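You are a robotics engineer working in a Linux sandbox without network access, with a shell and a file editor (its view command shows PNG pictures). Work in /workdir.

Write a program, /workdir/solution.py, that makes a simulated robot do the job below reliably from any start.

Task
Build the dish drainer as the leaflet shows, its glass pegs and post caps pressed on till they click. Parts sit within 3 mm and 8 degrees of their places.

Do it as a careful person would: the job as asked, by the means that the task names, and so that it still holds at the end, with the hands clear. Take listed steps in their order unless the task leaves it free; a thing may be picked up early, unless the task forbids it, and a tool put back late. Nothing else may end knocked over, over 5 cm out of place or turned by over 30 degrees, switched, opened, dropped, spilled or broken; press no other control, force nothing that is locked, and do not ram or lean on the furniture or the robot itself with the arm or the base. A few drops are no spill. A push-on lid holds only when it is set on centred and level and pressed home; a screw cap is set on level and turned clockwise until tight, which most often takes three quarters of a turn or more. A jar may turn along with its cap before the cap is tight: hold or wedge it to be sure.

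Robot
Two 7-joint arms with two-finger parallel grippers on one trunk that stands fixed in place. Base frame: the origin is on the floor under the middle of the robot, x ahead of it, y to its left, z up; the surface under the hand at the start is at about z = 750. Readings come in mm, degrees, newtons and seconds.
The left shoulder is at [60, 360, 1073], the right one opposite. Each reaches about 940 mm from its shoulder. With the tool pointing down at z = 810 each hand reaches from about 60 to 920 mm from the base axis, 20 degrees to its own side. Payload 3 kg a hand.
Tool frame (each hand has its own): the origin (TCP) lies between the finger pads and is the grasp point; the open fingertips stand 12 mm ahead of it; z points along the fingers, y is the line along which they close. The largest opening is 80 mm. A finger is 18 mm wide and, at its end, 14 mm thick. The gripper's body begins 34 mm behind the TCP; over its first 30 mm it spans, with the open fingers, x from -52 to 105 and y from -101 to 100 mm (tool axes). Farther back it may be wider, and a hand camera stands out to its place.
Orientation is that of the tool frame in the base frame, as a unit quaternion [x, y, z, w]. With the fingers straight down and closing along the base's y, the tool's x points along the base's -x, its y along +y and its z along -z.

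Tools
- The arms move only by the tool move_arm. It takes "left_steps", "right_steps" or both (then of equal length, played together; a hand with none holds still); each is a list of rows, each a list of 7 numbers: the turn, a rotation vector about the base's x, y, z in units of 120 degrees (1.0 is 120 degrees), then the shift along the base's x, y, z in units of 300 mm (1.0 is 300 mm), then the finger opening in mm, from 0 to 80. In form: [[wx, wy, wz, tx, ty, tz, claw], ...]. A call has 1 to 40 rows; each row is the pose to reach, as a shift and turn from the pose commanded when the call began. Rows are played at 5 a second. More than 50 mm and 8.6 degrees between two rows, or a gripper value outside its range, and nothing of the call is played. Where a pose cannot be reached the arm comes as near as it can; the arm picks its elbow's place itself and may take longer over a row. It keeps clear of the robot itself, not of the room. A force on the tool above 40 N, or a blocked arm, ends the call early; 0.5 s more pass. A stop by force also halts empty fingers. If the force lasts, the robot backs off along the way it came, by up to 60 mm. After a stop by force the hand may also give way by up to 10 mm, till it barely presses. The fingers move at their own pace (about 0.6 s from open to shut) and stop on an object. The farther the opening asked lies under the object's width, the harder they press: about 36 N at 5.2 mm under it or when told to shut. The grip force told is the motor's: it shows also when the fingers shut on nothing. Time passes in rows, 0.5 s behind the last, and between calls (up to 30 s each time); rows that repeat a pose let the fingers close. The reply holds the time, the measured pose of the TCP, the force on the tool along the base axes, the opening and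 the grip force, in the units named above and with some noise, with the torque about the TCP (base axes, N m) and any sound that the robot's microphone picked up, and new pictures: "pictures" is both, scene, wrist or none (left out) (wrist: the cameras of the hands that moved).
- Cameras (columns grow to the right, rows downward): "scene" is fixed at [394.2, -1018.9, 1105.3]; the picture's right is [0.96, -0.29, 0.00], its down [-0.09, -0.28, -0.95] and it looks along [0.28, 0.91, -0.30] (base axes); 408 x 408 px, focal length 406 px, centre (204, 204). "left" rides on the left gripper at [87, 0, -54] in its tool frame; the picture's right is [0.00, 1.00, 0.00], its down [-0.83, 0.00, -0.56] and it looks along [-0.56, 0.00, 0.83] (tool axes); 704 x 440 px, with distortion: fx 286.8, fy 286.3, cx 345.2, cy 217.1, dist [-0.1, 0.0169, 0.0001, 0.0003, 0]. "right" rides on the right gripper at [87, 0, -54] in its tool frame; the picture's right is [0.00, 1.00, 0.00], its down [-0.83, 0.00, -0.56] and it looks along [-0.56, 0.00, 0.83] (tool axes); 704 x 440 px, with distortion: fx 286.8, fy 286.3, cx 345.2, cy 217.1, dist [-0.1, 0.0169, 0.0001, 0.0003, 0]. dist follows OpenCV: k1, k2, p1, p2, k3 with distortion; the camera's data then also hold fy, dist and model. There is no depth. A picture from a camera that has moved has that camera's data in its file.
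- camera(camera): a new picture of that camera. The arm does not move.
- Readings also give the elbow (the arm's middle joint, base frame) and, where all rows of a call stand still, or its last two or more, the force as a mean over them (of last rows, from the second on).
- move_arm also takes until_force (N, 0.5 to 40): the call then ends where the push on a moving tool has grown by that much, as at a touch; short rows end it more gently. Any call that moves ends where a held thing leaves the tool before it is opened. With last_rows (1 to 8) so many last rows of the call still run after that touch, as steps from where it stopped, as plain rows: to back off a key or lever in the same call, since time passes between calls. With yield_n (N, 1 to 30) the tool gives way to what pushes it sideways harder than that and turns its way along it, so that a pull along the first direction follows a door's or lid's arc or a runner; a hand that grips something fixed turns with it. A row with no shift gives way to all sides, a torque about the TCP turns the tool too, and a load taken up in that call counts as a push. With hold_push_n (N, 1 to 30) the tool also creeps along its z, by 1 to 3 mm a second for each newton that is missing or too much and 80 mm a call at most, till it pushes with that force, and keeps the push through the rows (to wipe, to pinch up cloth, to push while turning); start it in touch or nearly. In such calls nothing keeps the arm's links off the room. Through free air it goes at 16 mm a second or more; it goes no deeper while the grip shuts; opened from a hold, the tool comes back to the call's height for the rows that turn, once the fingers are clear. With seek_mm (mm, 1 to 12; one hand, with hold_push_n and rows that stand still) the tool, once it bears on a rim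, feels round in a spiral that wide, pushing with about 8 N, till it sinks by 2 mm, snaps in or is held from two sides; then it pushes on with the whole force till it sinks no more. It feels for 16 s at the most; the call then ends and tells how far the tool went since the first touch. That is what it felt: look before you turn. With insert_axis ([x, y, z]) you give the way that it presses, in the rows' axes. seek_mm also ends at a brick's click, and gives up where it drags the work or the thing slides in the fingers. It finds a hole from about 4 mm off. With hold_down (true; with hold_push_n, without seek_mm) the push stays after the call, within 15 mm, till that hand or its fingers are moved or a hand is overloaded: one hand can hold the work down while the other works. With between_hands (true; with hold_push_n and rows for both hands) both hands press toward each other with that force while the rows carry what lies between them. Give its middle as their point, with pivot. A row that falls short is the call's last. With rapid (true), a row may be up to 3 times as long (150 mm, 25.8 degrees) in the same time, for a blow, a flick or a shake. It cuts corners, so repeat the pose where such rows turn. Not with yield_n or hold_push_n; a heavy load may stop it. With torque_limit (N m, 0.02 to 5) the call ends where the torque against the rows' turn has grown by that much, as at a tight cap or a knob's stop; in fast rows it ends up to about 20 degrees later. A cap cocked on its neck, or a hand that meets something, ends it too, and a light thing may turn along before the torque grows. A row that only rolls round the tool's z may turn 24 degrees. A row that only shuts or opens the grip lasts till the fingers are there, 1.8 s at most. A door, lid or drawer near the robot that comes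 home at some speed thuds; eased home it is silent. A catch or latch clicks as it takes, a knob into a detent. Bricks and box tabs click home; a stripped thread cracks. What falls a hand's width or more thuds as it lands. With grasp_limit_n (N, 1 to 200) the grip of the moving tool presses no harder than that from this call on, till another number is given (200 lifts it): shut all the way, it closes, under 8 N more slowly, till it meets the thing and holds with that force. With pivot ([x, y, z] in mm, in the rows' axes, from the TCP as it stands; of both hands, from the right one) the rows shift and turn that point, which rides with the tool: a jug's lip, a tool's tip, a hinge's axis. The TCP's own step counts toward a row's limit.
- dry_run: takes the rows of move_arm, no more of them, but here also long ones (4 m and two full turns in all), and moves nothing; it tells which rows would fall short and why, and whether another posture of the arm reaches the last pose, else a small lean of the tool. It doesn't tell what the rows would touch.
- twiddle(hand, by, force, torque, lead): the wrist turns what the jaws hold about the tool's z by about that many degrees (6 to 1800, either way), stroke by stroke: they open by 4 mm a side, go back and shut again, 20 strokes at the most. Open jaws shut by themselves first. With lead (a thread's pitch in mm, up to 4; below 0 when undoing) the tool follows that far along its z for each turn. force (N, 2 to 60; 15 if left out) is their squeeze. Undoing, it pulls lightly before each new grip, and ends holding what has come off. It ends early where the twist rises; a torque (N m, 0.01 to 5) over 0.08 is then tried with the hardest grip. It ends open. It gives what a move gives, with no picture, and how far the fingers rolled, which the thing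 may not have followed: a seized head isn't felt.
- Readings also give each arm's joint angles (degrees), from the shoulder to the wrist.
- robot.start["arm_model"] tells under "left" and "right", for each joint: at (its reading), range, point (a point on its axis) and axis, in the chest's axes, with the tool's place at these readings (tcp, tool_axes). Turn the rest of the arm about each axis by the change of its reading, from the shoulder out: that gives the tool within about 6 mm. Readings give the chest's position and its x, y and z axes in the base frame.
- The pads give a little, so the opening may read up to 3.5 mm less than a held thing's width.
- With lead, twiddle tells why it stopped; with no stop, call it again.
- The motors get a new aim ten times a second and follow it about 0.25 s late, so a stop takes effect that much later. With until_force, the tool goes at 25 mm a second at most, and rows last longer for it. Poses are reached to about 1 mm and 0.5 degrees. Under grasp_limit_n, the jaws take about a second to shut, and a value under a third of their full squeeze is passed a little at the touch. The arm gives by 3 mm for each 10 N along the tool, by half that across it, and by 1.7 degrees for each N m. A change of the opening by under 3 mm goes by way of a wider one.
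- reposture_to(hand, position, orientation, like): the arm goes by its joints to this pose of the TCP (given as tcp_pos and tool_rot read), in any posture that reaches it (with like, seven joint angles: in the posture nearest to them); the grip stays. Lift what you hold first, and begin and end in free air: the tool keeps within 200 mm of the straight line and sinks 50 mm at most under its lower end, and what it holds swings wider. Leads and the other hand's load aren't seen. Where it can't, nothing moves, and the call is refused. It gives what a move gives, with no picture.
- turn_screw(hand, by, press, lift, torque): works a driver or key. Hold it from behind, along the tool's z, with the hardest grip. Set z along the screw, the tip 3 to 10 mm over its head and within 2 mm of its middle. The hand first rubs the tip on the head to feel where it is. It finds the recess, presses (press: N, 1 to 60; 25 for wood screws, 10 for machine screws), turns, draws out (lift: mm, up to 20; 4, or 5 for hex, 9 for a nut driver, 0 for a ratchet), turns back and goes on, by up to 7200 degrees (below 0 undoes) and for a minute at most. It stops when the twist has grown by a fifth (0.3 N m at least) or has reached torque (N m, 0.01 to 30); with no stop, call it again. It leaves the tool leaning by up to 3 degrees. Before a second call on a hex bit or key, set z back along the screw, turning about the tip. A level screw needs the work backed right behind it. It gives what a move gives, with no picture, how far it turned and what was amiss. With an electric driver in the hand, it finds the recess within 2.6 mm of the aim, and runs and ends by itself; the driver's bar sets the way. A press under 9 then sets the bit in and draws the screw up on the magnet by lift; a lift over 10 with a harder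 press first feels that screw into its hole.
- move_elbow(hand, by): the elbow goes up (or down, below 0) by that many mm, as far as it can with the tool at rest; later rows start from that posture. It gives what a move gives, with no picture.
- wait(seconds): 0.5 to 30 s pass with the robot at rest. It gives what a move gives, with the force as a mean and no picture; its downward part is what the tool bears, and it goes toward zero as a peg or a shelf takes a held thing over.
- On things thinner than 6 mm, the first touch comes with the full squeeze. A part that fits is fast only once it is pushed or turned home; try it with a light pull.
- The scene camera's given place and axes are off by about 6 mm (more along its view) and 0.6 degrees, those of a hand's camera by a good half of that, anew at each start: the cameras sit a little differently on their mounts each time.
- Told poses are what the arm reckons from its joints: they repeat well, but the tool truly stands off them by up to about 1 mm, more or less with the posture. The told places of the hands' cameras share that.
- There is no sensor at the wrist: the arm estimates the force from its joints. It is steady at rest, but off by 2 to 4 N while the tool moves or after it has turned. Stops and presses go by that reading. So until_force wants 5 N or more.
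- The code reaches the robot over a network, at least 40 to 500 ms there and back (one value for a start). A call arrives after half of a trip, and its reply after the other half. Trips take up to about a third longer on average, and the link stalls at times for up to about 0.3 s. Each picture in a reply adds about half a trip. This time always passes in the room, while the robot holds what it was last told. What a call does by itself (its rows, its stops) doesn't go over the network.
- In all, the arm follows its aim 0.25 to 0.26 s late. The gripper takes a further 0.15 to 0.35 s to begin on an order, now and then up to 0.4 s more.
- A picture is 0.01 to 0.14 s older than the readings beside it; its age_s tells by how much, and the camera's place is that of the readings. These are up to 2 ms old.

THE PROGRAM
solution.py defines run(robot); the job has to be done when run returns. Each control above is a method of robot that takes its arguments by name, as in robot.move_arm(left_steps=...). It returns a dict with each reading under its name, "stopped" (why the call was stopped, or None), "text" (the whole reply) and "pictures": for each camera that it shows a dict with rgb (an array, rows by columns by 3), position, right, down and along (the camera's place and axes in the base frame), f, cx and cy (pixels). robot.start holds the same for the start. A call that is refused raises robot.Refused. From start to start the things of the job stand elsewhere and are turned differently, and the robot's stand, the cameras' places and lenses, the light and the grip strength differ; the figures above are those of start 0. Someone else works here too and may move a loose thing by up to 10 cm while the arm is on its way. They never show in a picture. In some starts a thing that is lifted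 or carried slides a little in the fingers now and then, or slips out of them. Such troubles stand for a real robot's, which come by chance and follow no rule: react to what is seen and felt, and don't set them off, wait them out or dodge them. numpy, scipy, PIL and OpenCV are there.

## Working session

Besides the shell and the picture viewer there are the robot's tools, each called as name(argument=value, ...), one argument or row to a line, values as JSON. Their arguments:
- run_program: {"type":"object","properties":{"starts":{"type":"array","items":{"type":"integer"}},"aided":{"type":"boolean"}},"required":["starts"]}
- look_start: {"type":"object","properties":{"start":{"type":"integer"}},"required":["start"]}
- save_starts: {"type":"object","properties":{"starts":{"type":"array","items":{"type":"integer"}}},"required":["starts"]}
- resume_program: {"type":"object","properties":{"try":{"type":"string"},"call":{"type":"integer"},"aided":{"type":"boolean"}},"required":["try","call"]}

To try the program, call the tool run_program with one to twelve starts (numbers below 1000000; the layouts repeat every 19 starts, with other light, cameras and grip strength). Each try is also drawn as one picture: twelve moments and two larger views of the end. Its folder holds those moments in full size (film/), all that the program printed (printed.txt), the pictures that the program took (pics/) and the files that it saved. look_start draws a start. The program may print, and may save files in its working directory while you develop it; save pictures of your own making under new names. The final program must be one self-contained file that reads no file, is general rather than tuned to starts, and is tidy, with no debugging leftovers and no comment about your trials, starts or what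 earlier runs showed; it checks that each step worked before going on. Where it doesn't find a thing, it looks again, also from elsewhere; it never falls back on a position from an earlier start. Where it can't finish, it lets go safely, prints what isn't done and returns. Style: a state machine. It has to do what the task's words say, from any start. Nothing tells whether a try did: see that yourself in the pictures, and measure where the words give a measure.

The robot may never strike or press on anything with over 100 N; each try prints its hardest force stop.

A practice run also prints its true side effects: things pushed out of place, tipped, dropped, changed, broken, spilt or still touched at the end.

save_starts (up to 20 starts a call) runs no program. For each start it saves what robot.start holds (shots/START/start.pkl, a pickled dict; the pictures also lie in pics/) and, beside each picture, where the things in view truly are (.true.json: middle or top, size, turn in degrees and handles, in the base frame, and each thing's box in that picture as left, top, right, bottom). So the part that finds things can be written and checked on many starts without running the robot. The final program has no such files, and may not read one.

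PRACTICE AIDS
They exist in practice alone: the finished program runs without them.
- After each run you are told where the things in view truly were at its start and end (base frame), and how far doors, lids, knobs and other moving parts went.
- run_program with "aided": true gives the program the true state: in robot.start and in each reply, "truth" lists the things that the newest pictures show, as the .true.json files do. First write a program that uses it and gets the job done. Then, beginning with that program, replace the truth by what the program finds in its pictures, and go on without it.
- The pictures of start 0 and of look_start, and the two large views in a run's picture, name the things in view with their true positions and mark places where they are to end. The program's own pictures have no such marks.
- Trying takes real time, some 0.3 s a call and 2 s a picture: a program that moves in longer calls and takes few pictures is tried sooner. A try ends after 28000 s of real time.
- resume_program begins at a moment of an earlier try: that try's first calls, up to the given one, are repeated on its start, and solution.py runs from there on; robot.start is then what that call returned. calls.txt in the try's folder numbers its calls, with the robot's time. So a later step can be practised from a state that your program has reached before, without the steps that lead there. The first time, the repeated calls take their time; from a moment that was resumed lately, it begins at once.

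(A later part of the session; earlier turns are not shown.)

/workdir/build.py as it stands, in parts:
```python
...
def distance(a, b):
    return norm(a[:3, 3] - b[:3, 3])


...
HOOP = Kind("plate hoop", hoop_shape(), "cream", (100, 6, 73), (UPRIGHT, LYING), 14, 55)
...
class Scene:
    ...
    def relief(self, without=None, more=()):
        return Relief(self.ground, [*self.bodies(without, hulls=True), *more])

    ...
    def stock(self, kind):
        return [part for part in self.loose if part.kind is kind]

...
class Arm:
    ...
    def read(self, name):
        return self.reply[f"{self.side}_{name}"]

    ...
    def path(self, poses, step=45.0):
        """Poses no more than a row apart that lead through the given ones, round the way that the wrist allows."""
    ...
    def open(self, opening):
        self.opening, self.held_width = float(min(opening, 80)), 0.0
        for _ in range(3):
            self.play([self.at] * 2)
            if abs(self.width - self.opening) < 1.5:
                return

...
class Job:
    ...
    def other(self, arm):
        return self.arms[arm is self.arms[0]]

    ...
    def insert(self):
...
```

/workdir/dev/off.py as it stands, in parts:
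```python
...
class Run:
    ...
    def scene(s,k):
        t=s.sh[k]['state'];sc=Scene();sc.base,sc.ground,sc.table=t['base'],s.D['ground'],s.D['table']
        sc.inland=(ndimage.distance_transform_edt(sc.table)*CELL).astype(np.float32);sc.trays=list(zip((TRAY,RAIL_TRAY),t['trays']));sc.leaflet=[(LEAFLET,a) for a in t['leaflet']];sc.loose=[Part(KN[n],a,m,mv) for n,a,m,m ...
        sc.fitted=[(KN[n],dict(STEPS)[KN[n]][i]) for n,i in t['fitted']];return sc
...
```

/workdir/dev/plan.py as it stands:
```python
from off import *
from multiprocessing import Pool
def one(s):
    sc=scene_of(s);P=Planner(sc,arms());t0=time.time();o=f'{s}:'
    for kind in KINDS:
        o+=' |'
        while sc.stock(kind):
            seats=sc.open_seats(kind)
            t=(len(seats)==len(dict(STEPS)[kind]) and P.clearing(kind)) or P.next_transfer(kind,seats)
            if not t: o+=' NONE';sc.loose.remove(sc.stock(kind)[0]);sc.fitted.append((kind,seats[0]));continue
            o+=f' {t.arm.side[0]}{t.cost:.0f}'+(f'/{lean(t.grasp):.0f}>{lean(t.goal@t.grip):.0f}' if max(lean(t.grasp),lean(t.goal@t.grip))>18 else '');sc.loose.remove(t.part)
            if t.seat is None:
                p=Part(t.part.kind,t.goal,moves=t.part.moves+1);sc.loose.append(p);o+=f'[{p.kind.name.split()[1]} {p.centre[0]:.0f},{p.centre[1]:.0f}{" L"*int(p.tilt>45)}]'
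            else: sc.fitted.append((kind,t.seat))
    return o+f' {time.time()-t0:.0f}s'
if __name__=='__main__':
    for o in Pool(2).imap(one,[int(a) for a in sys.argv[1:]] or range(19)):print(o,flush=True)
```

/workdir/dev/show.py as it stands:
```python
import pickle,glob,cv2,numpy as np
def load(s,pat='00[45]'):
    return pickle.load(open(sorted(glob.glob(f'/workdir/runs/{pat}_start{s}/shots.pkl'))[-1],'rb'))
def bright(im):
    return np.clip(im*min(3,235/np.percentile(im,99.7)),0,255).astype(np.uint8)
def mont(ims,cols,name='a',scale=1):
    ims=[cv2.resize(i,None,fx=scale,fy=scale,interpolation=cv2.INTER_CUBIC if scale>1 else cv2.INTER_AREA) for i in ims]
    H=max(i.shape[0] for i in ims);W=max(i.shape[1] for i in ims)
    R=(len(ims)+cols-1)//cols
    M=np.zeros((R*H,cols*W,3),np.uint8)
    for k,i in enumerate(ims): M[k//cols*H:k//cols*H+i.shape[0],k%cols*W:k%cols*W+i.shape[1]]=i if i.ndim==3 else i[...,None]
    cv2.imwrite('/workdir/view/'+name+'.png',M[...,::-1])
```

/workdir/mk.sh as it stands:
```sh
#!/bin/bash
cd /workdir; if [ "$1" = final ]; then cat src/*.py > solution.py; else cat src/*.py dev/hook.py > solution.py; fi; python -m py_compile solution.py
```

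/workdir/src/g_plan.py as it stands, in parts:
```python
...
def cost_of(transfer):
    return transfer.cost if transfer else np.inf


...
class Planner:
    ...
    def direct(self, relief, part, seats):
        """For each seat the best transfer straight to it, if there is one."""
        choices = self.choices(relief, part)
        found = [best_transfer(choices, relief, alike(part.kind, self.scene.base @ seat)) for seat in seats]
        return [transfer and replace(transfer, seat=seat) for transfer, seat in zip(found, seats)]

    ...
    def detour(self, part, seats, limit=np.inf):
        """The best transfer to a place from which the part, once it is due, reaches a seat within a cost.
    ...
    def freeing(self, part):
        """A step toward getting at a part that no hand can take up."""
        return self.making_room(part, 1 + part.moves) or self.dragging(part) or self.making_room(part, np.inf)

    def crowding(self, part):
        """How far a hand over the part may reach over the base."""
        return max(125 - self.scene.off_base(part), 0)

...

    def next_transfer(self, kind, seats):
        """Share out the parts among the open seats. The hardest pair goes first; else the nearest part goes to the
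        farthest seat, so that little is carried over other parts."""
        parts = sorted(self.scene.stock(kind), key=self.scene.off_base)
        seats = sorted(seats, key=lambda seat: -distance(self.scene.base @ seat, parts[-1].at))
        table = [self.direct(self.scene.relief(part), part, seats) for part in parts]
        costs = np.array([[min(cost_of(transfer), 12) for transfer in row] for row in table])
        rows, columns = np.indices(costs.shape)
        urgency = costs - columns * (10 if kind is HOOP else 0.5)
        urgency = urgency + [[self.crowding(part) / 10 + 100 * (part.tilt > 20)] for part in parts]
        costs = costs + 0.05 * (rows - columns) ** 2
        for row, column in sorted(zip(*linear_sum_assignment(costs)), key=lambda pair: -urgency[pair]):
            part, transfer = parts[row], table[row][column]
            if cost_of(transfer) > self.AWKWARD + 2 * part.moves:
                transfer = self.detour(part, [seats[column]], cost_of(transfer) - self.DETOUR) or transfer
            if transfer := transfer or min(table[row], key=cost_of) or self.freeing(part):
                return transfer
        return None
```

```bash
cd /workdir; cat src/h_job.py
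```

```text
# ---------------------------------------------------------------- the job

# Places (x, y, yaw) of the cameras for a look over the table, and for a second one from elsewhere.
SCANS = [
    {"right": [(470, -380, 0), (660, -380, 0), (660, -120, 0), (470, -120, 0)],
     "left": [(470, 120, 0), (660, 120, 0), (660, 330, 0), (470, 330, 0)]},
    {"right": [(380, -470, -25), (570, -500, -25), (700, -250, 10), (400, -100, 25)],
     "left": [(380, 100, -25), (600, 30, -15), (700, 240, 10), (400, 320, 25)]},
]
FIRM = (0.8, 0.2, 0.8, 0.3, 0.5, 0.2)       # how well a part's place in the fingers is known, in the tool's axes
SUNK = (1, 0.2, 2, 0.3, 1.5, 0.2)           # the same once it is known to have slid down by about so much
SLID = (5, 0.3, 5, 1, 8, 0.3)               # the same after it has slid any way
TIPPED = (0, 0, 0, 0, 3, 0)                 # the same if it may have turned between the pads
AIMS = [(0, 0), (0, 0), (0.8, 0.8), (-0.8, -0.8)]       # where to aim, miss after miss
HOVER = 24                                  # how high above its mate a part is measured
PATIENCE = 30                               # setbacks before giving up
MOST_TRANSFERS = 80
SEARCHES = 3                                # how often in a row the table is searched for a part to go on with


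class State(Enum):
    SURVEY = auto()
    CHOOSE = auto()
    LOOK_ROUND = auto()
    SEARCH = auto()
    INSPECT = auto()
    DRAG = auto()
    GRASP = auto()
    CARRY = auto()
    ALIGN = auto()
    INSERT = auto()
    PRESS = auto()
    PRESS_TOP = auto()
    BACK_OUT = auto()
    SET_DOWN = auto()
    RELEASE = auto()
    VERIFY = auto()
    RECOVER = auto()
    FINISH = auto()
    DONE = auto()


class Job:
    """The state machine: each state is a method that does its step, checks it and names the next state."""

    def __init__(self, robot):
        self.robot = robot
        self.arms = [Arm(robot, "left"), Arm(robot, "right")]
        self.scene = Scene()
        self.planner = Planner(self.scene, self.arms)
        self.plan = None
        self.step = None            # the kind of part whose turn it is
        self.sought = None          # the kind of part to look for, and the spot where it was last
        self.spot = None
        self.misses = self.setbacks = self.transfers = self.dead_ends = 0

    def run(self):
        state = State.SURVEY
        while state is not State.DONE:
            try:
                state = getattr(self, state.name.lower())()
            except Dropped:
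                back = (self.plan.part.at - self.held)[:3, 3]
                self.lose(Part(self.kind, shifted(self.held, min(norm(back), 40) * unit(back))))
                state = self.setback(f"the {self.kind.name} slipped out of the fingers", State.RECOVER)
            except (Blocked, self.robot.Refused) as trouble:
                state = State.DONE if state is State.FINISH else self.setback(trouble, State.RECOVER)

    def setback(self, what, state):
        print(f"Setback: {what}")
        self.setbacks += 1
        return state if self.setbacks < PATIENCE else State.FINISH

    def lose(self, part):
        self.sought, self.spot, self.step = part.kind, part.centre if part.origin is None else part.origin, None

    # ------------------------------------------------------------ moving and looking

    @property
    def arm(self):
        return self.plan.arm

    @property
    def kind(self):
        return self.plan.part.kind

    @property
    def held(self):
        """The pose of the part in the fingers."""
        return self.arm.at @ inverse(self.plan.grip)

    @property
    def gap(self):
        """How high the held part is above its goal."""
        return (self.held - self.plan.goal)[2, 3]

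    def over_goal(self, height):
        """The tool's pose that holds the part so far above its goal."""
        return shifted(self.plan.goal @ self.plan.grip, height * UP)

    def other(self, arm):
        return self.arms[arm is self.arms[0]]

    def surroundings(self, arm):
        other = self.other(arm)
        return self.scene.relief(more=other.bodies + ([(self.kind.hull, self.held)] if other.held_width else []))

    def route(self, arm, goal):
        load = apply(inverse(self.plan.grip), self.kind.hull.skin(10)) if arm.held_width else np.zeros((0, 3))
        return route(arm, self.surroundings(arm), goal, load)

    def can_travel(self, arm, goal):
        try:
            return arm.reaches(self.route(arm, goal))
        except Blocked:
            return False

    def travel(self, arm, goal):
        arm.move(*self.route(arm, goal), step=30 if arm.held_width else 45)
        arm.raise_elbow()

    def park(self, arm):
        if not arm.resting:
            self.travel(arm, arm.ready)
            arm.unwind()
            arm.move(arm.rest)

    def look(self, arm):
        return arm.look(self.other(arm).bodies)

    def scan(self, places):
        """Pictures of the whole table, from high above all that stands on it."""
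        views = []
        for arm in self.arms:
            arm.opening = 80.0
            for x, y, yaw in places[arm.side]:
                arm.move(camera_pose((x, y, 1070), yaw, 22))
                views.append(self.look(arm))
            arm.move(arm.ready)
            arm.raise_elbow()
            arm.unwind()
            arm.move(arm.rest)
        return views

    def close_views(self, arm, tool):
        """Pictures of the spot that lies between the fingers at a pose of the tool, one after the other."""
        for at in close_poses(arm, self.surroundings(arm), tool):
            self.travel(arm, at)
            yield self.look(arm)

    def views_round(self, arm, spot):
        """Pictures of a spot from above, from several sides."""
        views = []
        for at in round_poses(arm, self.surroundings(arm), spot):
            self.travel(arm, at)
            views.append(self.look(arm))
        return views

    def side_views(self):
        """A picture of the held part by the other hand, if that can get a look at it."""
        watcher, points = self.other(self.arm), apply(self.held, self.kind.hull.skin(8))
        watcher.opening = 80.0
        screens = self.scene.bodies() + self.arm.bodies
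        for at in side_poses(watcher, self.arm, self.surroundings(watcher), points, screens)[:6]:
            if self.can_travel(watcher, at):
                self.travel(watcher, at)
                view = self.look(watcher)
                self.park(watcher)
                return [view]
        return []

    def locate_drainer(self, views):
        return self.scene.track_base(best_views(views, self.scene.base[:3, 3])) or self.scene.find_base(views)

    def fit_held(self, views, spread):
        """The pose in which the pictures show the held part, sought round about, and how well they show it."""
        shape, grip, screens = self.kind.shape, self.plan.grip, self.scene.bodies()
        at = search(shape, self.kind.colour, self.held, spread, views, screens, grip)
        return fit_closely(shape, at, spread, views, screens, grip)

    def gauge(self, views):
        """The pose of the held part, how well the pictures show it, and whether it has moved in the fingers."""
        starts = [(self.held, FIRM)] + [(shifted(self.held, -way * UP), SUNK) for way in range(3, 31, 3)]
        firm, *moved = [fit_closely(self.kind.shape, at, spread, views, self.scene.bodies(), self.plan.grip)
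                        for at, spread in starts]
        slid = max(*moved, self.fit_held(views, SLID), key=lambda entry: entry[1])
        self.note = [*self.note, firm[1], slid[1], offset(self.arm.at, slid[0] @ self.plan.grip)[[0, 2, 4]]]
        return (*slid, True) if slid[1] > firm[1] + 0.08 / len(views) else (*firm, False)

    def bear_down(self):
        """From a touch, press ever harder until the click."""
        lowest = shifted(self.arm.at, -16 * UP)
        for force in (14, 20, 26):
            if not self.arm.clicked and self.arm.read("force")[2] < 30:
                self.arm.touch(lowest, max(force - self.arm.read("force")[2], 5), step=1.5)
                self.note = *self.note, force, (self.arm.at - lowest)[:3, 3] - 16 * UP, self.arm.read("force")[2], self.arm.heard

    # ------------------------------------------------------------ the states

    def survey(self):
        for arm in self.arms:
            arm.move(shifted(arm.at, (0, arm.sign * 300 - arm.at[1, 3], 0)), arm.rest)
        views = []
        for places in SCANS:
            views += self.scan(places)
            for arm in self.arms:
                calibrate_on_fingers(arm.camera, [view for view in views if view.camera is arm.camera])
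            if self.scene.find_base(views):
                self.scene.base = calibrate_on_base(self.scene.base, views)
                self.scene.loose = []
                self.scene.chart_room(views)
                for kind in (HOOP, POST, PEG, LONG_RAIL, SHORT_RAIL, CUP, CAP):
                    self.scene.find(kind, views)
                if self.scene.is_certain():
                    break
        if self.scene.base is None:
            print("The drainer's base was not found.")
            return State.FINISH
        return State.CHOOSE

    def choose(self):
        due = self.scene.due
        self.transfers += 1
        if due is None or self.transfers > MOST_TRANSFERS:
            return State.FINISH
        self.sought, self.spot, self.misses = None, None, 0
        self.plan = self.planner.emptying(due) or due is not self.step and self.planner.clearing(due)
        if not self.plan:
            self.step = due
            self.plan = self.scene.stock(due) and self.planner.next_transfer(due, self.scene.open_seats(due))
        self.dead_ends = 0 if self.plan else self.dead_ends + 1
        if self.plan:
            return State.INSPECT
        self.scene.loose = [part for part in self.scene.loose if part.kind is not due]
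        self.sought = due
        return self.setback(f"no {due.name} is at hand", State.SEARCH if self.dead_ends <= SEARCHES else State.FINISH)

    def look_round(self):
        """Look for a lost part round about the spot where it was last."""
        self.arm.opening = 80.0
        views = self.views_round(self.arm, self.spot)
        if len(views) > 1:
            self.scene.track_base(views)
            self.scene.find(self.sought, views, self.spot, SURE + 0.05, reach=260)
        return State.SEARCH if self.scene.missing(self.sought) else State.CHOOSE

    def search(self):
        """Look for a part all over the table."""
        for arm in self.arms:
            self.park(arm)
        views = []
        for places, least in zip(SCANS, (SURE, LIKELY)):
            views += self.scan(places)
            self.locate_drainer(views)
            self.scene.find(self.sought, views, self.spot, least)
            if not self.scene.missing(self.sought):
                return State.CHOOSE
        print(f"A {self.sought.name} was not found.")
        return State.CHOOSE if self.scene.stock(self.sought) or self.sought is not self.step else State.FINISH

    def inspect(self):
        """Look at the chosen part from close by, and plan its grasp anew from there."""
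        part = self.plan.part
        self.park(self.other(self.arm))
        views = list(self.close_views(self.arm, self.plan.grasp))
        if self.scene.off_base(part) < 0:
            self.scene.track_base(views)
        seen = self.scene.reviewed(part, views)
        self.note = seen.merit, offset(part.at, seen.at)
        if seen.merit < SURE + 0.08 * max(len(part.failed) - 1, 0):
            self.scene.loose.remove(part)
            self.scene.ruled_out.append(part)
            self.lose(part)
            return self.setback(f"a {part.kind.name} is not where it was seen", State.LOOK_ROUND)
        before, part.at = part.at, nearest_alike(part.kind, seen.at, part.at)
        if self.plan.seat is not None and not part.kind.clicks and (seat := self.scene.seat_of(part)) is not None:
            self.scene.mark_fitted(part, seat)
            return State.CHOOSE
        relief, change = self.scene.relief(part), offset(before @ self.plan.grip, part.at @ self.plan.grip)
        choices = grasps(self.arm, relief, part).values() if self.plan.width else []
        if plan := best_transfer(choices, relief, alike(part.kind, self.plan.goal)):
            self.plan = replace(plan, seat=self.plan.seat, topples=self.plan.topples)
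        elif norm(change[:3]) < 3 and norm(change[3:]) < 5:
            self.plan.grasp = nudged(self.plan.grasp, change)
        else:
            return self.setback(f"a {part.kind.name} lies otherwise than it seemed", State.CHOOSE)
        return State.GRASP if self.plan.width else State.DRAG

    def drag(self):
        """Press the shut fingertips on the part and pull it to where there is room."""
        arm, plan = self.arm, self.plan
        arm.shut()
        self.travel(arm, shifted(plan.grasp, 20 * UP))
        if arm.touch(shifted(plan.grasp, -8 * UP), 6):
            low = shifted(arm.at, -2.5 * UP)
            arm.play(arm.path([arm.at, low, shifted(low, (self.over_goal(0) - plan.grasp)[:3, 3])], 4), until_force=20)
        arm.move(shifted(arm.at, 30 * UP), step=8)
        self.scene.loose.remove(plan.part)
        self.lose(Part(self.kind, plan.goal))
        return State.LOOK_ROUND

    def grasp(self):
        arm, plan = self.arm, self.plan
        arm.open(plan.opening)
        top = apply(plan.part.at, self.kind.hull.skin(20))[:, 2].max()
        above = shifted(plan.grasp, max(top + 20 - plan.grasp[2, 3], 20) * UP)
        self.travel(arm, above)
        merit = plan.part.fitted([self.look(arm)], (1, 1, 1, 1, 1, 1), self.scene.bodies(plan.part)).merit
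        self.note = [merit]
        if merit < 0.35 and not plan.part.failed:
            return self.miss_grasp("it has moved", above)
        arm.settle(above, within=1.0)
        if arm.touch(plan.grasp, 8) and distance(arm.at, plan.grasp) > 3.5:
            return self.miss_grasp("the fingers met something on the way down", above)
        arm.shut()
        if not -4 < arm.width - plan.width < 2.5:
            return self.miss_grasp(f"the fingers shut to {arm.width} mm", above)
        plan.grip = nudged(plan.grip, offset(plan.grasp, arm.at) * (1, 0, 1, 0, 1, 0))
        arm.held_width, plan.part.origin = arm.width, None
        self.scene.loose.remove(plan.part)
        arm.move(shifted(arm.at, 25 * UP), step=6)
        return State.CARRY

    def miss_grasp(self, what, above):
        self.plan.part.failed += (self.plan.grasp,)
        self.arm.open(self.plan.opening)
        self.arm.move(above, step=10)
        return self.setback(f"{self.kind.name}: {what}", State.INSPECT)

    def carry(self):
        self.travel(self.arm, self.over_goal(self.kind.depth + HOVER))
        return State.SET_DOWN if self.plan.seat is None else State.ALIGN

    def put_back(self, why):
        """Return the held part to where it was taken, to grasp it anew."""
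        self.plan.part.failed += (self.plan.grasp,)
        self.plan = replace(self.plan, seat=None, goal=self.plan.part.at)
        return self.setback(why, State.CARRY)

    def align(self):
        """Measure the part against its seat; from the side as well, where one camera cannot tell."""
        if self.misses == len(AIMS):
            return self.put_back(f"the {self.kind.name} does not go in")
        views, load = [self.look(self.arm)], [(self.kind.shape, self.held)]
        if not self.scene.track_base(views, load):
            self.locate_drainer(self.views_round(self.arm, self.scene.base[:3, 3]))
            self.plan.goal = nearest_alike(self.kind, self.scene.base @ self.plan.seat, self.plan.goal)
            self.misses += 1
            return self.setback("the drainer is not where it was", State.CARRY)
        held, quality, moved = self.gauge(views)
        if self.kind in RAILS or self.misses or moved or quality < CLEAR or self.plan.part.tilt > 20:
            views += self.side_views()
            self.scene.track_base(views, load)
            held = self.gauge(views)[0]
        self.plan.grip = inverse(held) @ self.arm.at
        seat = self.scene.seat_pose(self.kind, self.plan.seat, views, load)
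        self.plan.goal = shifted(nearest_alike(self.kind, seat, held), (*AIMS[self.misses], 0))
        return State.INSERT

    def insert(self):
        arm, depth = self.arm, self.kind.depth
        ends = np.outer((-0.45, 0.45), (self.kind.size[0], 0, 0))
        arm.heard = ""
        arm.move(self.over_goal(depth + 10), self.over_goal(depth + 4), step=10)
        arm.settle(self.over_goal(depth + 3), apply(inverse(self.plan.grip), ends))
        touched = self.kind in RAILS and arm.touch(self.over_goal(depth - 9), 8)
        if self.kind in RAILS and not touched:
            tipped = self.fit_held([self.look(arm)], TIPPED)[0]
            if norm(apply(tipped, ends) - apply(self.held, ends)).max() > 4:
                return self.setback(f"one end of the {self.kind.name} missed its post", State.BACK_OUT)
        touched = touched or arm.touch(self.over_goal(-6), 8)
        if depth - 4 < self.gap < depth + 2:
            self.note = *self.note, "wiggle", self.gap
            arm.wiggle(twist=0 if self.kind.is_round else 100 / self.kind.size[0])
            touched = arm.touch(self.over_goal(-6), 6)
        self.note = *self.note, touched, offset(self.plan.goal, self.held), arm.heard
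        if self.gap > depth - 4:
            return self.setback(f"the {self.kind.name} stopped {self.gap:.0f} mm above its seat", State.BACK_OUT)
        return State.PRESS if self.kind is PEG else State.RELEASE

    def press(self):
        """Press the part home while the fingers hold it."""
        self.bear_down()
        return State.RELEASE

    def press_top(self):
        """Press the part home with the tips of the shut fingers."""
        arm, above = self.arm, self.arm.at
        arm.shut()
        tips = apply(above, finger_shape(0).skin(4))
        tip = tips[tips[:, 2] < tips[:, 2].min() + 1].mean(0)
        contact = shifted(above, apply(self.plan.part.at, self.kind.size[2] * UP) - tip)
        arm.move(shifted(contact, 8 * UP), step=10)
        if arm.touch(shifted(contact, -10 * UP), 6):
            self.note = [(arm.at - contact)[:3, 3]]
            self.bear_down()
        arm.move(shifted(arm.at, 10 * UP), above, step=8)
        return State.VERIFY

    def back_out(self):
        self.misses += 1
        self.arm.move(shifted(self.arm.at, (self.kind.depth + HOVER - self.gap) * UP), step=6)
        return State.ALIGN

    def set_down(self):
        views = [self.look(self.arm)]
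        held, _, moved = self.gauge(views)
        if moved:
            held = self.gauge(views + self.side_views())[0]
        self.plan.grip = inverse(held) @ self.arm.at
        self.arm.move(self.over_goal(self.kind.depth + 10), step=10)
        self.arm.settle(self.over_goal(self.kind.depth + 5), within=1.0)
        self.arm.touch(self.over_goal(-5), 6, step=3)
        self.note = *self.note, self.gap
        return State.RELEASE

    def release(self):
        arm = self.arm
        self.plan.part.at = self.held
        self.scene.loose.append(self.plan.part)
        arm.open(self.plan.width + 8)
        top = apply(self.held, self.kind.hull.skin(20))[:, 2].max()
        back = nudged(arm.at, (0, 0, -15 * (lean(arm.at) > 35), 0, 0, 0))
        arm.move(back, back, shifted(back, max(top + 25 - back[2, 3], 25) * UP), step=10)
        unpressed = self.kind.clicks and self.plan.seat is not None and not self.arm.clicked
        return State.PRESS_TOP if unpressed else State.VERIFY

    def verify(self):
        """Look whether the part sits in its place; if not, it counts as loose again."""
        part, seat, views = self.plan.part, self.plan.seat, []
        if self.plan.topples:
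            self.scene.loose.remove(part)
            self.lose(part)
            return State.LOOK_ROUND
        if seat is None:
            part.at, part.moves = Part(part.kind, self.plan.goal).levelled(self.scene.relief(part)).at, part.moves + 1
            return State.CHOOSE
        for view in self.close_views(self.arm, self.over_goal(0)):
            views.append(view)
            self.scene.track_base(views)
            due = Part(part.kind, nearest_alike(part.kind, self.scene.base @ seat, part.at))
            seen = due.fitted(views, (1.5, 1.5, 1.5, 2, 2, 1), self.scene.bodies(part))
            self.note = *self.note, seen.merit, offset(due.at, seen.at)
            if self.arm.clicked if part.kind.clicks else seen.merit > LIKELY and self.scene.seat_of(seen) is seat:
                self.scene.mark_fitted(part, seat)
                return State.CHOOSE
        return self.setback(f"the {part.kind.name} does not sit in its place", State.CHOOSE)

    def recover(self):
        """Get clear after a stop or a slip, and take up the work from what is there now."""
        for arm in self.arms:
            arm.play([arm.at])
            if not arm.resting:
                arm.play(arm.path([arm.at, shifted(arm.at, max(TABLE + 230 - arm.at[2, 3], 0) * UP)], 15))
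        if self.scene.ground is None:
            return State.SURVEY
        if not self.plan:
            return State.CHOOSE
        if self.arm.held_width:
            return State.CARRY
        self.plan.part.failed += (self.plan.grasp,)
        return State.LOOK_ROUND if self.sought else State.CHOOSE

    def finish(self):
        """Put back what is still held, and take the hands away."""
        for kind in KINDS:
            if self.scene.open_seats(kind):
                print(f"Not done: {len(self.scene.open_seats(kind))} x {kind.name}")
        if self.plan and self.arm.held_width:
            above = shifted(self.plan.grasp, 40 * UP)
            self.travel(self.arm, above)
            self.arm.touch(self.plan.grasp, 6)
            self.arm.open(self.plan.opening)
            self.arm.move(above, step=10)
        for arm in self.arms:
            self.park(arm)
        return State.DONE


def run(robot):
    Job(robot).run()
```

```bash
cd /workdir; cat dev/ed.py; python - <<'E'
import sys;sys.path.insert(0,'dev')
from ed import *
s=open('src/g_plan.py').read()
a=s.index('    def next_transfer')
s=s[:a]+'''    def next_transfer(self, kind, seats):
        """Share out the parts among the open seats. A fallen part goes first, then the hardest pair; but hoops fill
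        their slots from the far end, so that they are not carried over each other."""
        parts = sorted(self.scene.stock(kind), key=self.scene.off_base)
        seats = sorted(seats, key=lambda seat: -distance(self.scene.base @ seat, parts[-1].at))
        table = [self.direct(self.scene.relief(part), part, seats) for part in parts]
        costs = np.array([[min(cost_of(transfer), 12) for transfer in row] for row in table])
        urgency = costs + [[self.crowding(part) / 10 + 100 * (part.tilt > 20)] for part in parts]
        if kind is HOOP:
            rows, columns = np.indices(costs.shape)
            costs, urgency = costs + 0.05 * (rows - columns) ** 2, urgency - 10 * columns
        for row, column in sorted(zip(*linear_sum_assignment(costs)), key=lambda pair: -urgency[pair]):
            part, transfer = parts[row], table[row][column]
            if cost_of(transfer) > self.AWKWARD + 2 * part.moves:
                transfer = self.detour(part, [seats[column]], cost_of(transfer) - self.DETOUR) or transfer
            if transfer := transfer or min(table[row], key=cost_of) or self.freeing(part):
                return transfer
        return None


'''
open('src/g_plan.py','w').write(s)
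E
./mk.sh; cd dev; export OMP_NUM_THREADS=1; timeout 560 python plan.py
```

```text
def sub(f,a,b):
    f='/workdir/'+f;s=open(f).read();assert s.count(a)==1,(f,a,s.count(a));open(f,'w').write(s.replace(a,b))
def span(f,a,b,new):
    f='/workdir/'+f;s=open(f).read();i=s.index(a);j=s.index(b,i+1) if b else len(s);open(f,'w').write(s[:i]+new+s[j:])
0: | r1 r4 l4[hoop 492,-15] r3 r4 r5 | l1 l0 | l0 | r4 l2 l0 l0 | r2 r1 | r3 r0 | r6/30>30 r3 r2 r0 13s
1: | l2 l5 l5 l5 l5 | l1 l0 | l0 | l2 l0 l0 l0 | r3 r1 | r4[rail 620,-225] l3 r0 | l3 r0 r3 r0 30s
2: | r7[cap 582,-480 L] l2 l5 l2 l5 l5 | l3 l2 | l1 | l4/30>30 l1 l0 l0 | r1 r1 | r1 r10[rail 658,-270] l6[rail 552,450] l4 | r6/45>45 r6/30>30 r2 r0 23s
3: | l6/30>30 r6 r5 l2 l6 | l1 l0 | l0 | l5/30>30 l2 l0 l0 | r1 r2 | r15[rail 575,-142] l7[rail 755,292] l5 r0 | r6/30>30 r3 r0 r0 17s
4: | r2 l2 r4 r5 l5 | l1 l0 | l0 | l2 l0 l0 l0 | r2 r1 | r1 r0 | r0[cap 592,-444 L] r9[cap 508,-240 L] r7/30>60 r1 r0 r0 21s
5: | l2 l5 l4 l4 l4 | l1 l0 | l5/30>30 | l0 l0 l0 l0 | r1 l1 | r3 r0 | r1 r3 l2 r0 20s
6: | r1[rail 635,-442] r1[cap 598,-398] r3/30>30[cap 718,-300] l2 l5 l5 l5 l5 | l1 l0 | r0 | l3 l0 l0 l0 | l5 r0 | r4 r0 | r1[cap 515,45] l1 r2 r2 r0 29s
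7: | l3[rail 822,375] r2[cap 680,-255] l1 l4 l3 l4 l4 | l1 l0 | l0 | l1 l0 l0 l0 | r1 l2 | l1 r1 | l6 r2 r0 r0 21s
8: | l2 l4 l4 l4 l4 | l1 l1 | l2 | l2 l0 l0 l0 | l1 l1 | l4 r1 | r3/30>30[cap 522,-98] l6/30>30 r2 l1 r0 33s
9: | r1[cap 582,-382] l2 l5 l5 l5 l5 | l1 l0 | l0 | l0 l0 l0 l0 | l1 r1 | l1 r1 | r1 l3 r2 r1 22s
10: | r2[rail 815,-338] r2 r4 l2 r4 r5 | l1 l0 | l0 | r4 l2 l0 l0 | r1 r1 | r2 r0 | r3 r1 r1 r1 16s
11: | l8/34>4[cup 522,90 L] r3[rail 628,-338] l2[cap 522,-75] l1 l4 l4 l4 l4 | l1 l0 | l7/60>30 | l1 l0 l0 l0 | l2 r2 | l1 r0 | l2 r7/30>30 l0 r4 33s
12: | l7[cup 478,225 L] r4[rail 815,-142] l2[cap 545,-180] r1[cap 650,-202] l1 l2 l4 l4 l4 | l1 l0 | l6/60>30 | l0 l0 l0 l0 | r3 l1 | l7 r0 | r3 l0 l1 r0 32s
13: | r1[cap 620,-480] l2 r5 l5 l5 l5 | l1 l0 | r0 | l3 l0 l0 l0 | r3 r1 | r2 r0 | r4 r1 r0 r0 25s
14: | r1[cap 628,-435] l2 l5 l5 l5 l5 | l1 l0 | l1 | l2 l0 l0 l0 | r3 r2 | r1 r0 | r5/30>30 r6/45>45[cap 508,-202] l2 r2 r0 26s
15: | r0[cap 582,-480] r1[cap 642,-480] l2 l5 l5 l5 l5 | l1 l1 | l2 | l4/30>30 l0 l0 l0 | r4 r1 | r2 r0 | r4 r14/45>47[cap 522,-488 L] r2/45>23[cap 515,105] l3 r0 r0 61s
16: | l3 l5 l5 l5 l5 | l1 l0 | l0 | l4/30>30 l1 l0 l0 | r3 r1 | l5 r0 | l2 r7/30>30 r1 r0 43s
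17: | l3 l5 l5 l5 l5 | l1 l0 | l0 | l2 l0 l0 l0 | r0[rail 599,-143] r7 r1 | r3 r2 | r3 r0 r1 r0 28s
18: | l1[cap 612,608] l4[rail 830,458] r6[cap 522,-330 L] l1 l4 l4 l4 l4 | l1 l0 | l0 | l0 l0 l0 l0 | r1 l2 | l0 r0 | r6/45>45 r3 r3 l0 42s
```

```bash
cd /workdir; head -30 dev/off.py; mkdir -p /tmp/old; cat dev/src_015/*.py > /tmp/old/solution.py; diff <(sed -n '/^GRIPS/,/^# Further/p' dev/src_015/g_plan.py) <(sed -n '/^GRIPS/,/^# Further/p' src/g_plan.py); diff <(sed -n '/^def hand_cost/,/^class Transfer/p' dev/src_015/g_plan.py) <(sed -n '/^def hand_cost/,/^class Transfer/p' src/g_plan.py); grep -h "^choose.*hoop" runs/014_start2/log.txt runs/014_start3/log.txt | cut -c1-150
```

```text
import sys,time,glob; sys.path.insert(0,'/workdir/dev')
from show import *
exec(compile(''.join(open(f).read() for f in sorted(glob.glob('/workdir/src/*.py'))),'/workdir/build.py','exec'))
open('/workdir/build.py','w').write(''.join(open(f).read() for f in sorted(glob.glob('/workdir/src/*.py'))))
np.set_printoptions(precision=2,suppress=True,linewidth=200)
S=[0,1,4,7,8,10,11,12,13,15,16,17,18]
def mkviews(s):
    D=load(s);cams={'left':Camera(),'right':Camera()};vs=[]
    for sh in D['shots']:
        p=sh['pic'];told=pose(p['position'],Rotation.from_matrix(np.array([p['right'],p['down'],p['along']]).T).as_matrix())@inverse(Camera.NOMINAL)
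        told[:3,3]=(told[:3,3]+sh['pose'][0])/2
        v=View(cams[sh['hand']],p,told,80);v.rgb=p['rgb'];vs.append(v)
    return D,cams,vs
def draw(v,items,scale=1):
    im=cv2.resize(bright(v.rgb),None,fx=scale,fy=scale,interpolation=cv2.INTER_CUBIC)
    for sh,at in items:
        T=inverse(v.eye)@at;eye=inverse(T)[:3,3];X,Tn,fa=sh.outline(eye);uv,ok=v.project(apply(T,X))
        for p in (uv[ok&fa&~sh.hides(X,eye,-.4)]+.5)*scale-.5:cv2.circle(im,tuple(int(round(x)) for x in p),1,(255,0,0),-1)
    return im[::-1,::-1]
def pp(at): return np.r_[at[:3,3],heading(at),angle(at[:3,2],UP)].round(1)
import os
def survey_data(s,run=None):
    if run is None and s in S:
        D,cams,vs=mkviews(s);return D,cams,vs[:4]+vs[8:12]+vs[4:8]+vs[12:18]
    D=load(s,run or '007');cams={'left':Camera(),'right':Camera()};vs=[]
    for sh in D['shots']:
        v=View(cams[sh['hand']],sh['pic'],sh['tool'],sh['w']);v.rgb=sh['pic']['rgb'];v.tag=sh['tag'];vs.append(v)
    return D,cams,vs
def calibrated(s,run=None):
    D,cams,vs=survey_data(s,run);f=f'/workdir/dev/cache/cal{s}{run}.pkl'
choose  t34 1s  == plate hoop left 1.88 [676.5 235.3 794.5] -> [666.2 -19.0 759.8] seat lean 0 0
choose  t101 1s  == plate hoop right 4.83 [541.4 240.2 794.3] -> [697.9 -11.9 759.9] seat lean 15 15
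choose  t139 0s  == plate hoop left 4.82 [721.4 233.8 794.5] -> [634.4 -26.0 759.9] seat lean 0 0
choose  t184 0s  == plate hoop left 4.76 [631.4 236.8 794.4] -> [601.5 -35.1 760.0] seat lean 15 15
choose  t223 0s  == plate hoop left 4.68 [586.5 238.6 794.3] -> [569.7 -42.5 759.8] seat lean 15 15
choose  t35 1s  == plate hoop left 6.23 [725.4 244.5 794.5] -> [783.8 16.1 759.8] seat lean 30 30
choose  t108 0s  == plate hoop right 5.76 [546.0 233.7 794.3] -> [751.3 10.8 759.4] seat lean 15 15
choose  t153 0s  == plate hoop right 5.59 [590.9 236.5 794.4] -> [719.2 5.6 760.5] seat lean 15 15
choose  t189 0s  == plate hoop left 5.66 [635.6 238.9 794.5] -> [686.9 -0.3 760.5] seat lean 15 15
choose  t235 0s  == plate hoop left 5.26 [680.7 241.7 794.4] -> [653.3 -7.8 758.9] seat lean 15 15
```

```bash
cd /workdir; for s in 2 3 4 15; do echo == $s; grep -h "^choose" runs/014_start$s/log.txt | grep -v "hoop\|peg\|post [lr]" | cut -c1-150; done
```

```text
== 2
choose  t341 1s  == cutlery cup left 1.28 [589.5 438.3 793.3] -> [740.7 25.5 759.8] seat lean 0 0
choose  t548 0s  == long rail right 0.90 [655.1 -210.8 772.1] -> [678.4 -94.2 844.7] seat lean 0 0
choose  t616 0s  == long rail right 0.62 [655.1 -262.6 772.1] -> [644.4 54.0 844.4] seat lean 0 0
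choose  t663 3s  == short rail right 16.95 [535.8 -443.6 761.2] -> [680.0 -285.0 758.0] DOWN lean 12 15
choose  t691 3s  == short rail left 7.61 [680.0 -285.0 764.0] -> [770.0 262.5 758.0] DOWN lean 30 30
choose  t741 0s  == short rail left 2.94 [770.0 262.5 764.0] -> [790.4 10.5 856.2] seat lean 0 0
choose  t791 0s  == short rail right 0.05 [595.0 -320.2 772.6] -> [532.5 -51.5 856.5] seat lean 0 0
choose  t846 3s  == post cap right 5.61 [890.2 -388.5 758.7] -> [772.3 84.9 868.6] seat lean 30 30
choose  t888 2s  == post cap right 3.11 [846.5 -284.9 758.0] -> [807.2 -62.4 869.0] seat lean 15 15
choose  t928 1s  == post cap right 1.85 [826.0 -373.9 759.8] -> [515.5 23.6 868.6] seat lean 0 0
choose  t971 1s  == post cap right 0.40 [753.3 -385.9 765.1] -> [551.3 -124.6 868.4] seat lean 0 0
choose  t1005 0s  == post cap right 0.40 [551.4 -124.0 876.9] -> [551.0 -124.7 868.6] seat lean 0 0
== 3
choose  t374 1s  == cutlery cup left 0.00 [642.7 457.2 793.2] -> [608.4 -41.2 759.4] seat lean 0 0
choose  t574 0s  == long rail right 1.00 [654.8 -210.9 772.2] -> [704.2 -75.6 844.3] seat lean 0 0
choose  t630 0s  == long rail right 1.60 [654.8 -262.8 772.3] -> [678.5 74.8 844.9] seat lean 0 0
choose  t685 3s  == short rail right 11.70 [545.7 -427.9 756.5] -> [507.5 -90.0 750.0] DOWN lean 15 15
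choose  t719 3s  == short rail left 7.05 [507.5 -90.0 756.0] -> [777.5 300.0 758.0] DOWN lean 15 15
choose  t762 0s  == short rail left 5.35 [777.5 300.0 764.0] -> [821.2 23.6 856.8] seat lean 15 15
choose  t819 0s  == short rail right 0.38 [579.8 -309.8 772.4] -> [561.2 -23.8 856.5] seat lean 0 0
choose  t876 3s  == post cap right 6.03 [837.2 -403.7 758.5] -> [808.3 98.4 870.1] seat lean 30 30
choose  t915 2s  == post cap right 3.25 [725.9 -312.9 766.3] -> [834.6 -50.6 869.1] seat lean 15 15
choose  t953 1s  == post cap right 0.40 [705.5 -432.6 758.4] -> [575.6 -98.0 869.4] seat lean 0 0
choose  t988 1s  == post cap right 0.40 [712.8 -362.8 766.3] -> [547.7 51.6 869.8] seat lean 0 0
choose  t1023 0s  == post cap right 0.40 [548.9 52.6 877.7] -> [548.1 52.0 869.4] seat lean 0 0
== 4
choose  t375 1s  == cutlery cup left 0.71 [433.6 451.1 793.2] -> [469.3 -38.0 759.9] seat lean 0 0
choose  t590 1s  == long rail right 1.80 [541.2 -201.6 772.3] -> [545.2 -104.5 844.0] seat lean 0 0
choose  t648 0s  == long rail right 1.31 [538.9 -253.5 772.1] -> [576.4 45.6 845.2] seat lean 0 0
choose  t702 0s  == short rail right 1.19 [474.1 -362.7 772.2] -> [691.1 -54.6 856.8] seat lean 0 0
choose  t754 0s  == short rail right 0.87 [497.8 -472.4 756.2] -> [432.3 -3.7 858.1] seat lean 0 0
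choose  t820 2s  == post cap right 0.59 [563.1 -295.7 766.8] -> [417.2 -78.0 870.6] seat lean 0 0
choose  t866 1s  == post cap right 0.41 [610.2 -294.7 766.7] -> [446.4 71.4 869.3] seat lean 0 0
choose  t908 1s  == post cap right 0.41 [725.8 -321.3 758.5] -> [675.7 -128.5 869.7] seat lean 0 0
choose  t988 1s  == post cap right 0.86 [617.9 -400.8 762.4] -> [705.2 20.3 869.8] seat lean 0 0
choose  t1035 0s  == post cap right 1.87 [705.7 21.1 878.2] -> [705.8 20.8 869.2] seat lean 17 15
== 15
choose  t37 1s  == long rail right 1.00 [585.9 -232.2 771.9] -> [507.5 37.5 750.0] DOWN lean 0 0
choose  t93 3s  == post cap right 0.51 [525.4 -146.5 757.8] -> [582.5 -540.0 750.0] DOWN lean 0 0
choose  t126 3s  == post cap right 1.29 [843.1 -151.1 757.6] -> [627.5 -502.5 750.0] DOWN lean 15 15
choose  t456 1s  == cutlery cup left 1.71 [786.7 268.7 801.9] -> [695.0 -100.7 759.7] seat lean 0 0
choose  t670 0s  == long rail right 1.67 [507.5 37.5 756.0] -> [599.2 -5.4 844.5] seat lean 0 0
choose  t721 0s  == long rail right 1.68 [639.9 -288.2 772.0] -> [751.6 -16.6 845.2] seat lean 0 0
choose  t770 0s  == short rail right 1.81 [665.0 -389.0 769.9] -> [685.6 117.8 858.8] seat lean 3 0
choose  t904 0s  == short rail right 0.41 [526.0 -475.4 765.5] -> [665.6 -142.9 857.3] seat lean 6 0
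choose  t954 3s  == post cap right 5.98 [915.2 -320.6 756.7] -> [760.7 114.6 869.3] seat lean 30 30
choose  t1024 2s  == post cap right 3.52 [861.6 -407.6 757.4] -> [609.0 126.3 868.8] seat lean 15 15
choose  t1070 1s  == post cap right 0.43 [582.5 -540.0 758.5] -> [589.7 -136.8 869.1] seat lean 0 0
choose  t1111 1s  == post cap right 0.42 [627.5 -502.5 758.5] -> [742.5 -148.6 868.5] seat lean 0 0
choose  t1164 0s  == post cap right 0.42 [743.1 -148.8 877.0] -> [742.1 -148.6 870.1] seat lean 0 0
```

```bash
cd /workdir/dev; export OMP_NUM_THREADS=1; cat det2.py | head -30; ls cache | head -50 | tr '\n' ' '; timeout 500 python det2.py 100 101 102 103 104 105 2>&1 | cut -c1-260
```

```text
from off import *
from multiprocessing import Pool
def one(n):
    vs,B=surv(n);s=int(n.split('start')[1]);ref=scene_of(s%19);t0=time.time();sc=Scene();sc.base=B;sc.chart_room(vs);o=f'{s}({s%19}) b{distance(B,ref.base):.0f}'
    for k in (HOOP,POST,PEG,LONG_RAIL,SHORT_RAIL,CUP,CAP):
        sc.find(k,vs);st=sc.stock(k)
        e=[min([np.linalg.norm(p.centre-t.centre) for p in st]+[99]) for t in ref.stock(k)]
        rest=[p.merit for p in getattr(sc,'tried',[]) if not any(p.overlaps(q) for q in sc.loose)]
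        o+=f" |{k.name.split()[-1][:2] if 'rail' not in k.name else k.name[:2]}{'!'*sc.missing(k)}"+(f" E{max(e):.0f}" if max(e)>4 else '')+f" {min([p.merit for p in st]+[1]):.2f}"+(f"/{max(rest):.2f}" if rest else '')
    return o.replace('0.','.')+f' {time.time()-t0:.0f}s'
if __name__=='__main__':
    N=[os.path.basename(f)[:-4] for f in sorted(glob.glob('cache/surv/*.pkl'))]
    if sys.argv[1:]:N=[n for n in N if n.split('start')[1] in sys.argv[1:] or n[:4] in sys.argv[1:]]
    for o in Pool(2).imap(one,N):print(o,flush=True)
cal0None.pkl cal10None.pkl cal11None.pkl cal12None.pkl cal13None.pkl cal14None.pkl cal15None.pkl cal16None.pkl cal17None.pkl cal18None.pkl cal1None.pkl cal2None.pkl cal3None.pkl cal4006.pkl cal4None.pkl cal5None.pkl cal6None.pkl cal7None.pkl cal8None.pkl cal9None.pkl cases found_015_100_107.pkl found_015_100_115.pkl found_015_100_26.pkl found_015_101_137.pkl found_015_101_196.pkl found_015_101_224.pkl found_015_101_38.pkl found_015_102_39.pkl found_015_102_51.pkl found_015_102_74.pkl found_015_102_91.pkl found_015_103_11.pkl found_015_103_116.pkl found_015_103_40.pkl found_015_103_67.pkl found_015_104_100.pkl found_015_104_25.pkl found_015_104_53.pkl found_015_104_83.pkl found_015_105_132.pkl found_015_105_15.pkl found_015_105_52.pkl found_015_106_16.pkl found_015_106_241.pkl found_015_106_371.pkl found_015_106_392.pkl found_015_106_415.pkl found_015_106_431.pkl found_015_106_456.pkl 100(5) b0 |ho .56 |po .70 |pe .88 |lo .74 |sh .88/.33 |cu .83/.41 |ca .80 24s
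101(6) b1 |ho .76 |po .72 |pe .88 |lo .87 |sh .86/.17 |cu .81/.34 |ca .81/.38 26s
102(7) b0 |ho .68 |po .75 |pe .94 |lo .90 |sh .91/.45 |cu .94/.59 |ca .81 25s
103(8) b1 |ho .76 |po .73 |pe .89 |lo .84 |sh .85/.48 |cu .87/.51 |ca .77 26s
104(9) b1 |ho .62 |po .67 |pe .89 |lo .88 |sh .91/.39 |cu .94/.53 |ca .77 22s
105(10) b1 |ho .73 |po .77 |pe .82 |lo .82 |sh .91/.35 |cu .93/.39 |ca .79 22s
```

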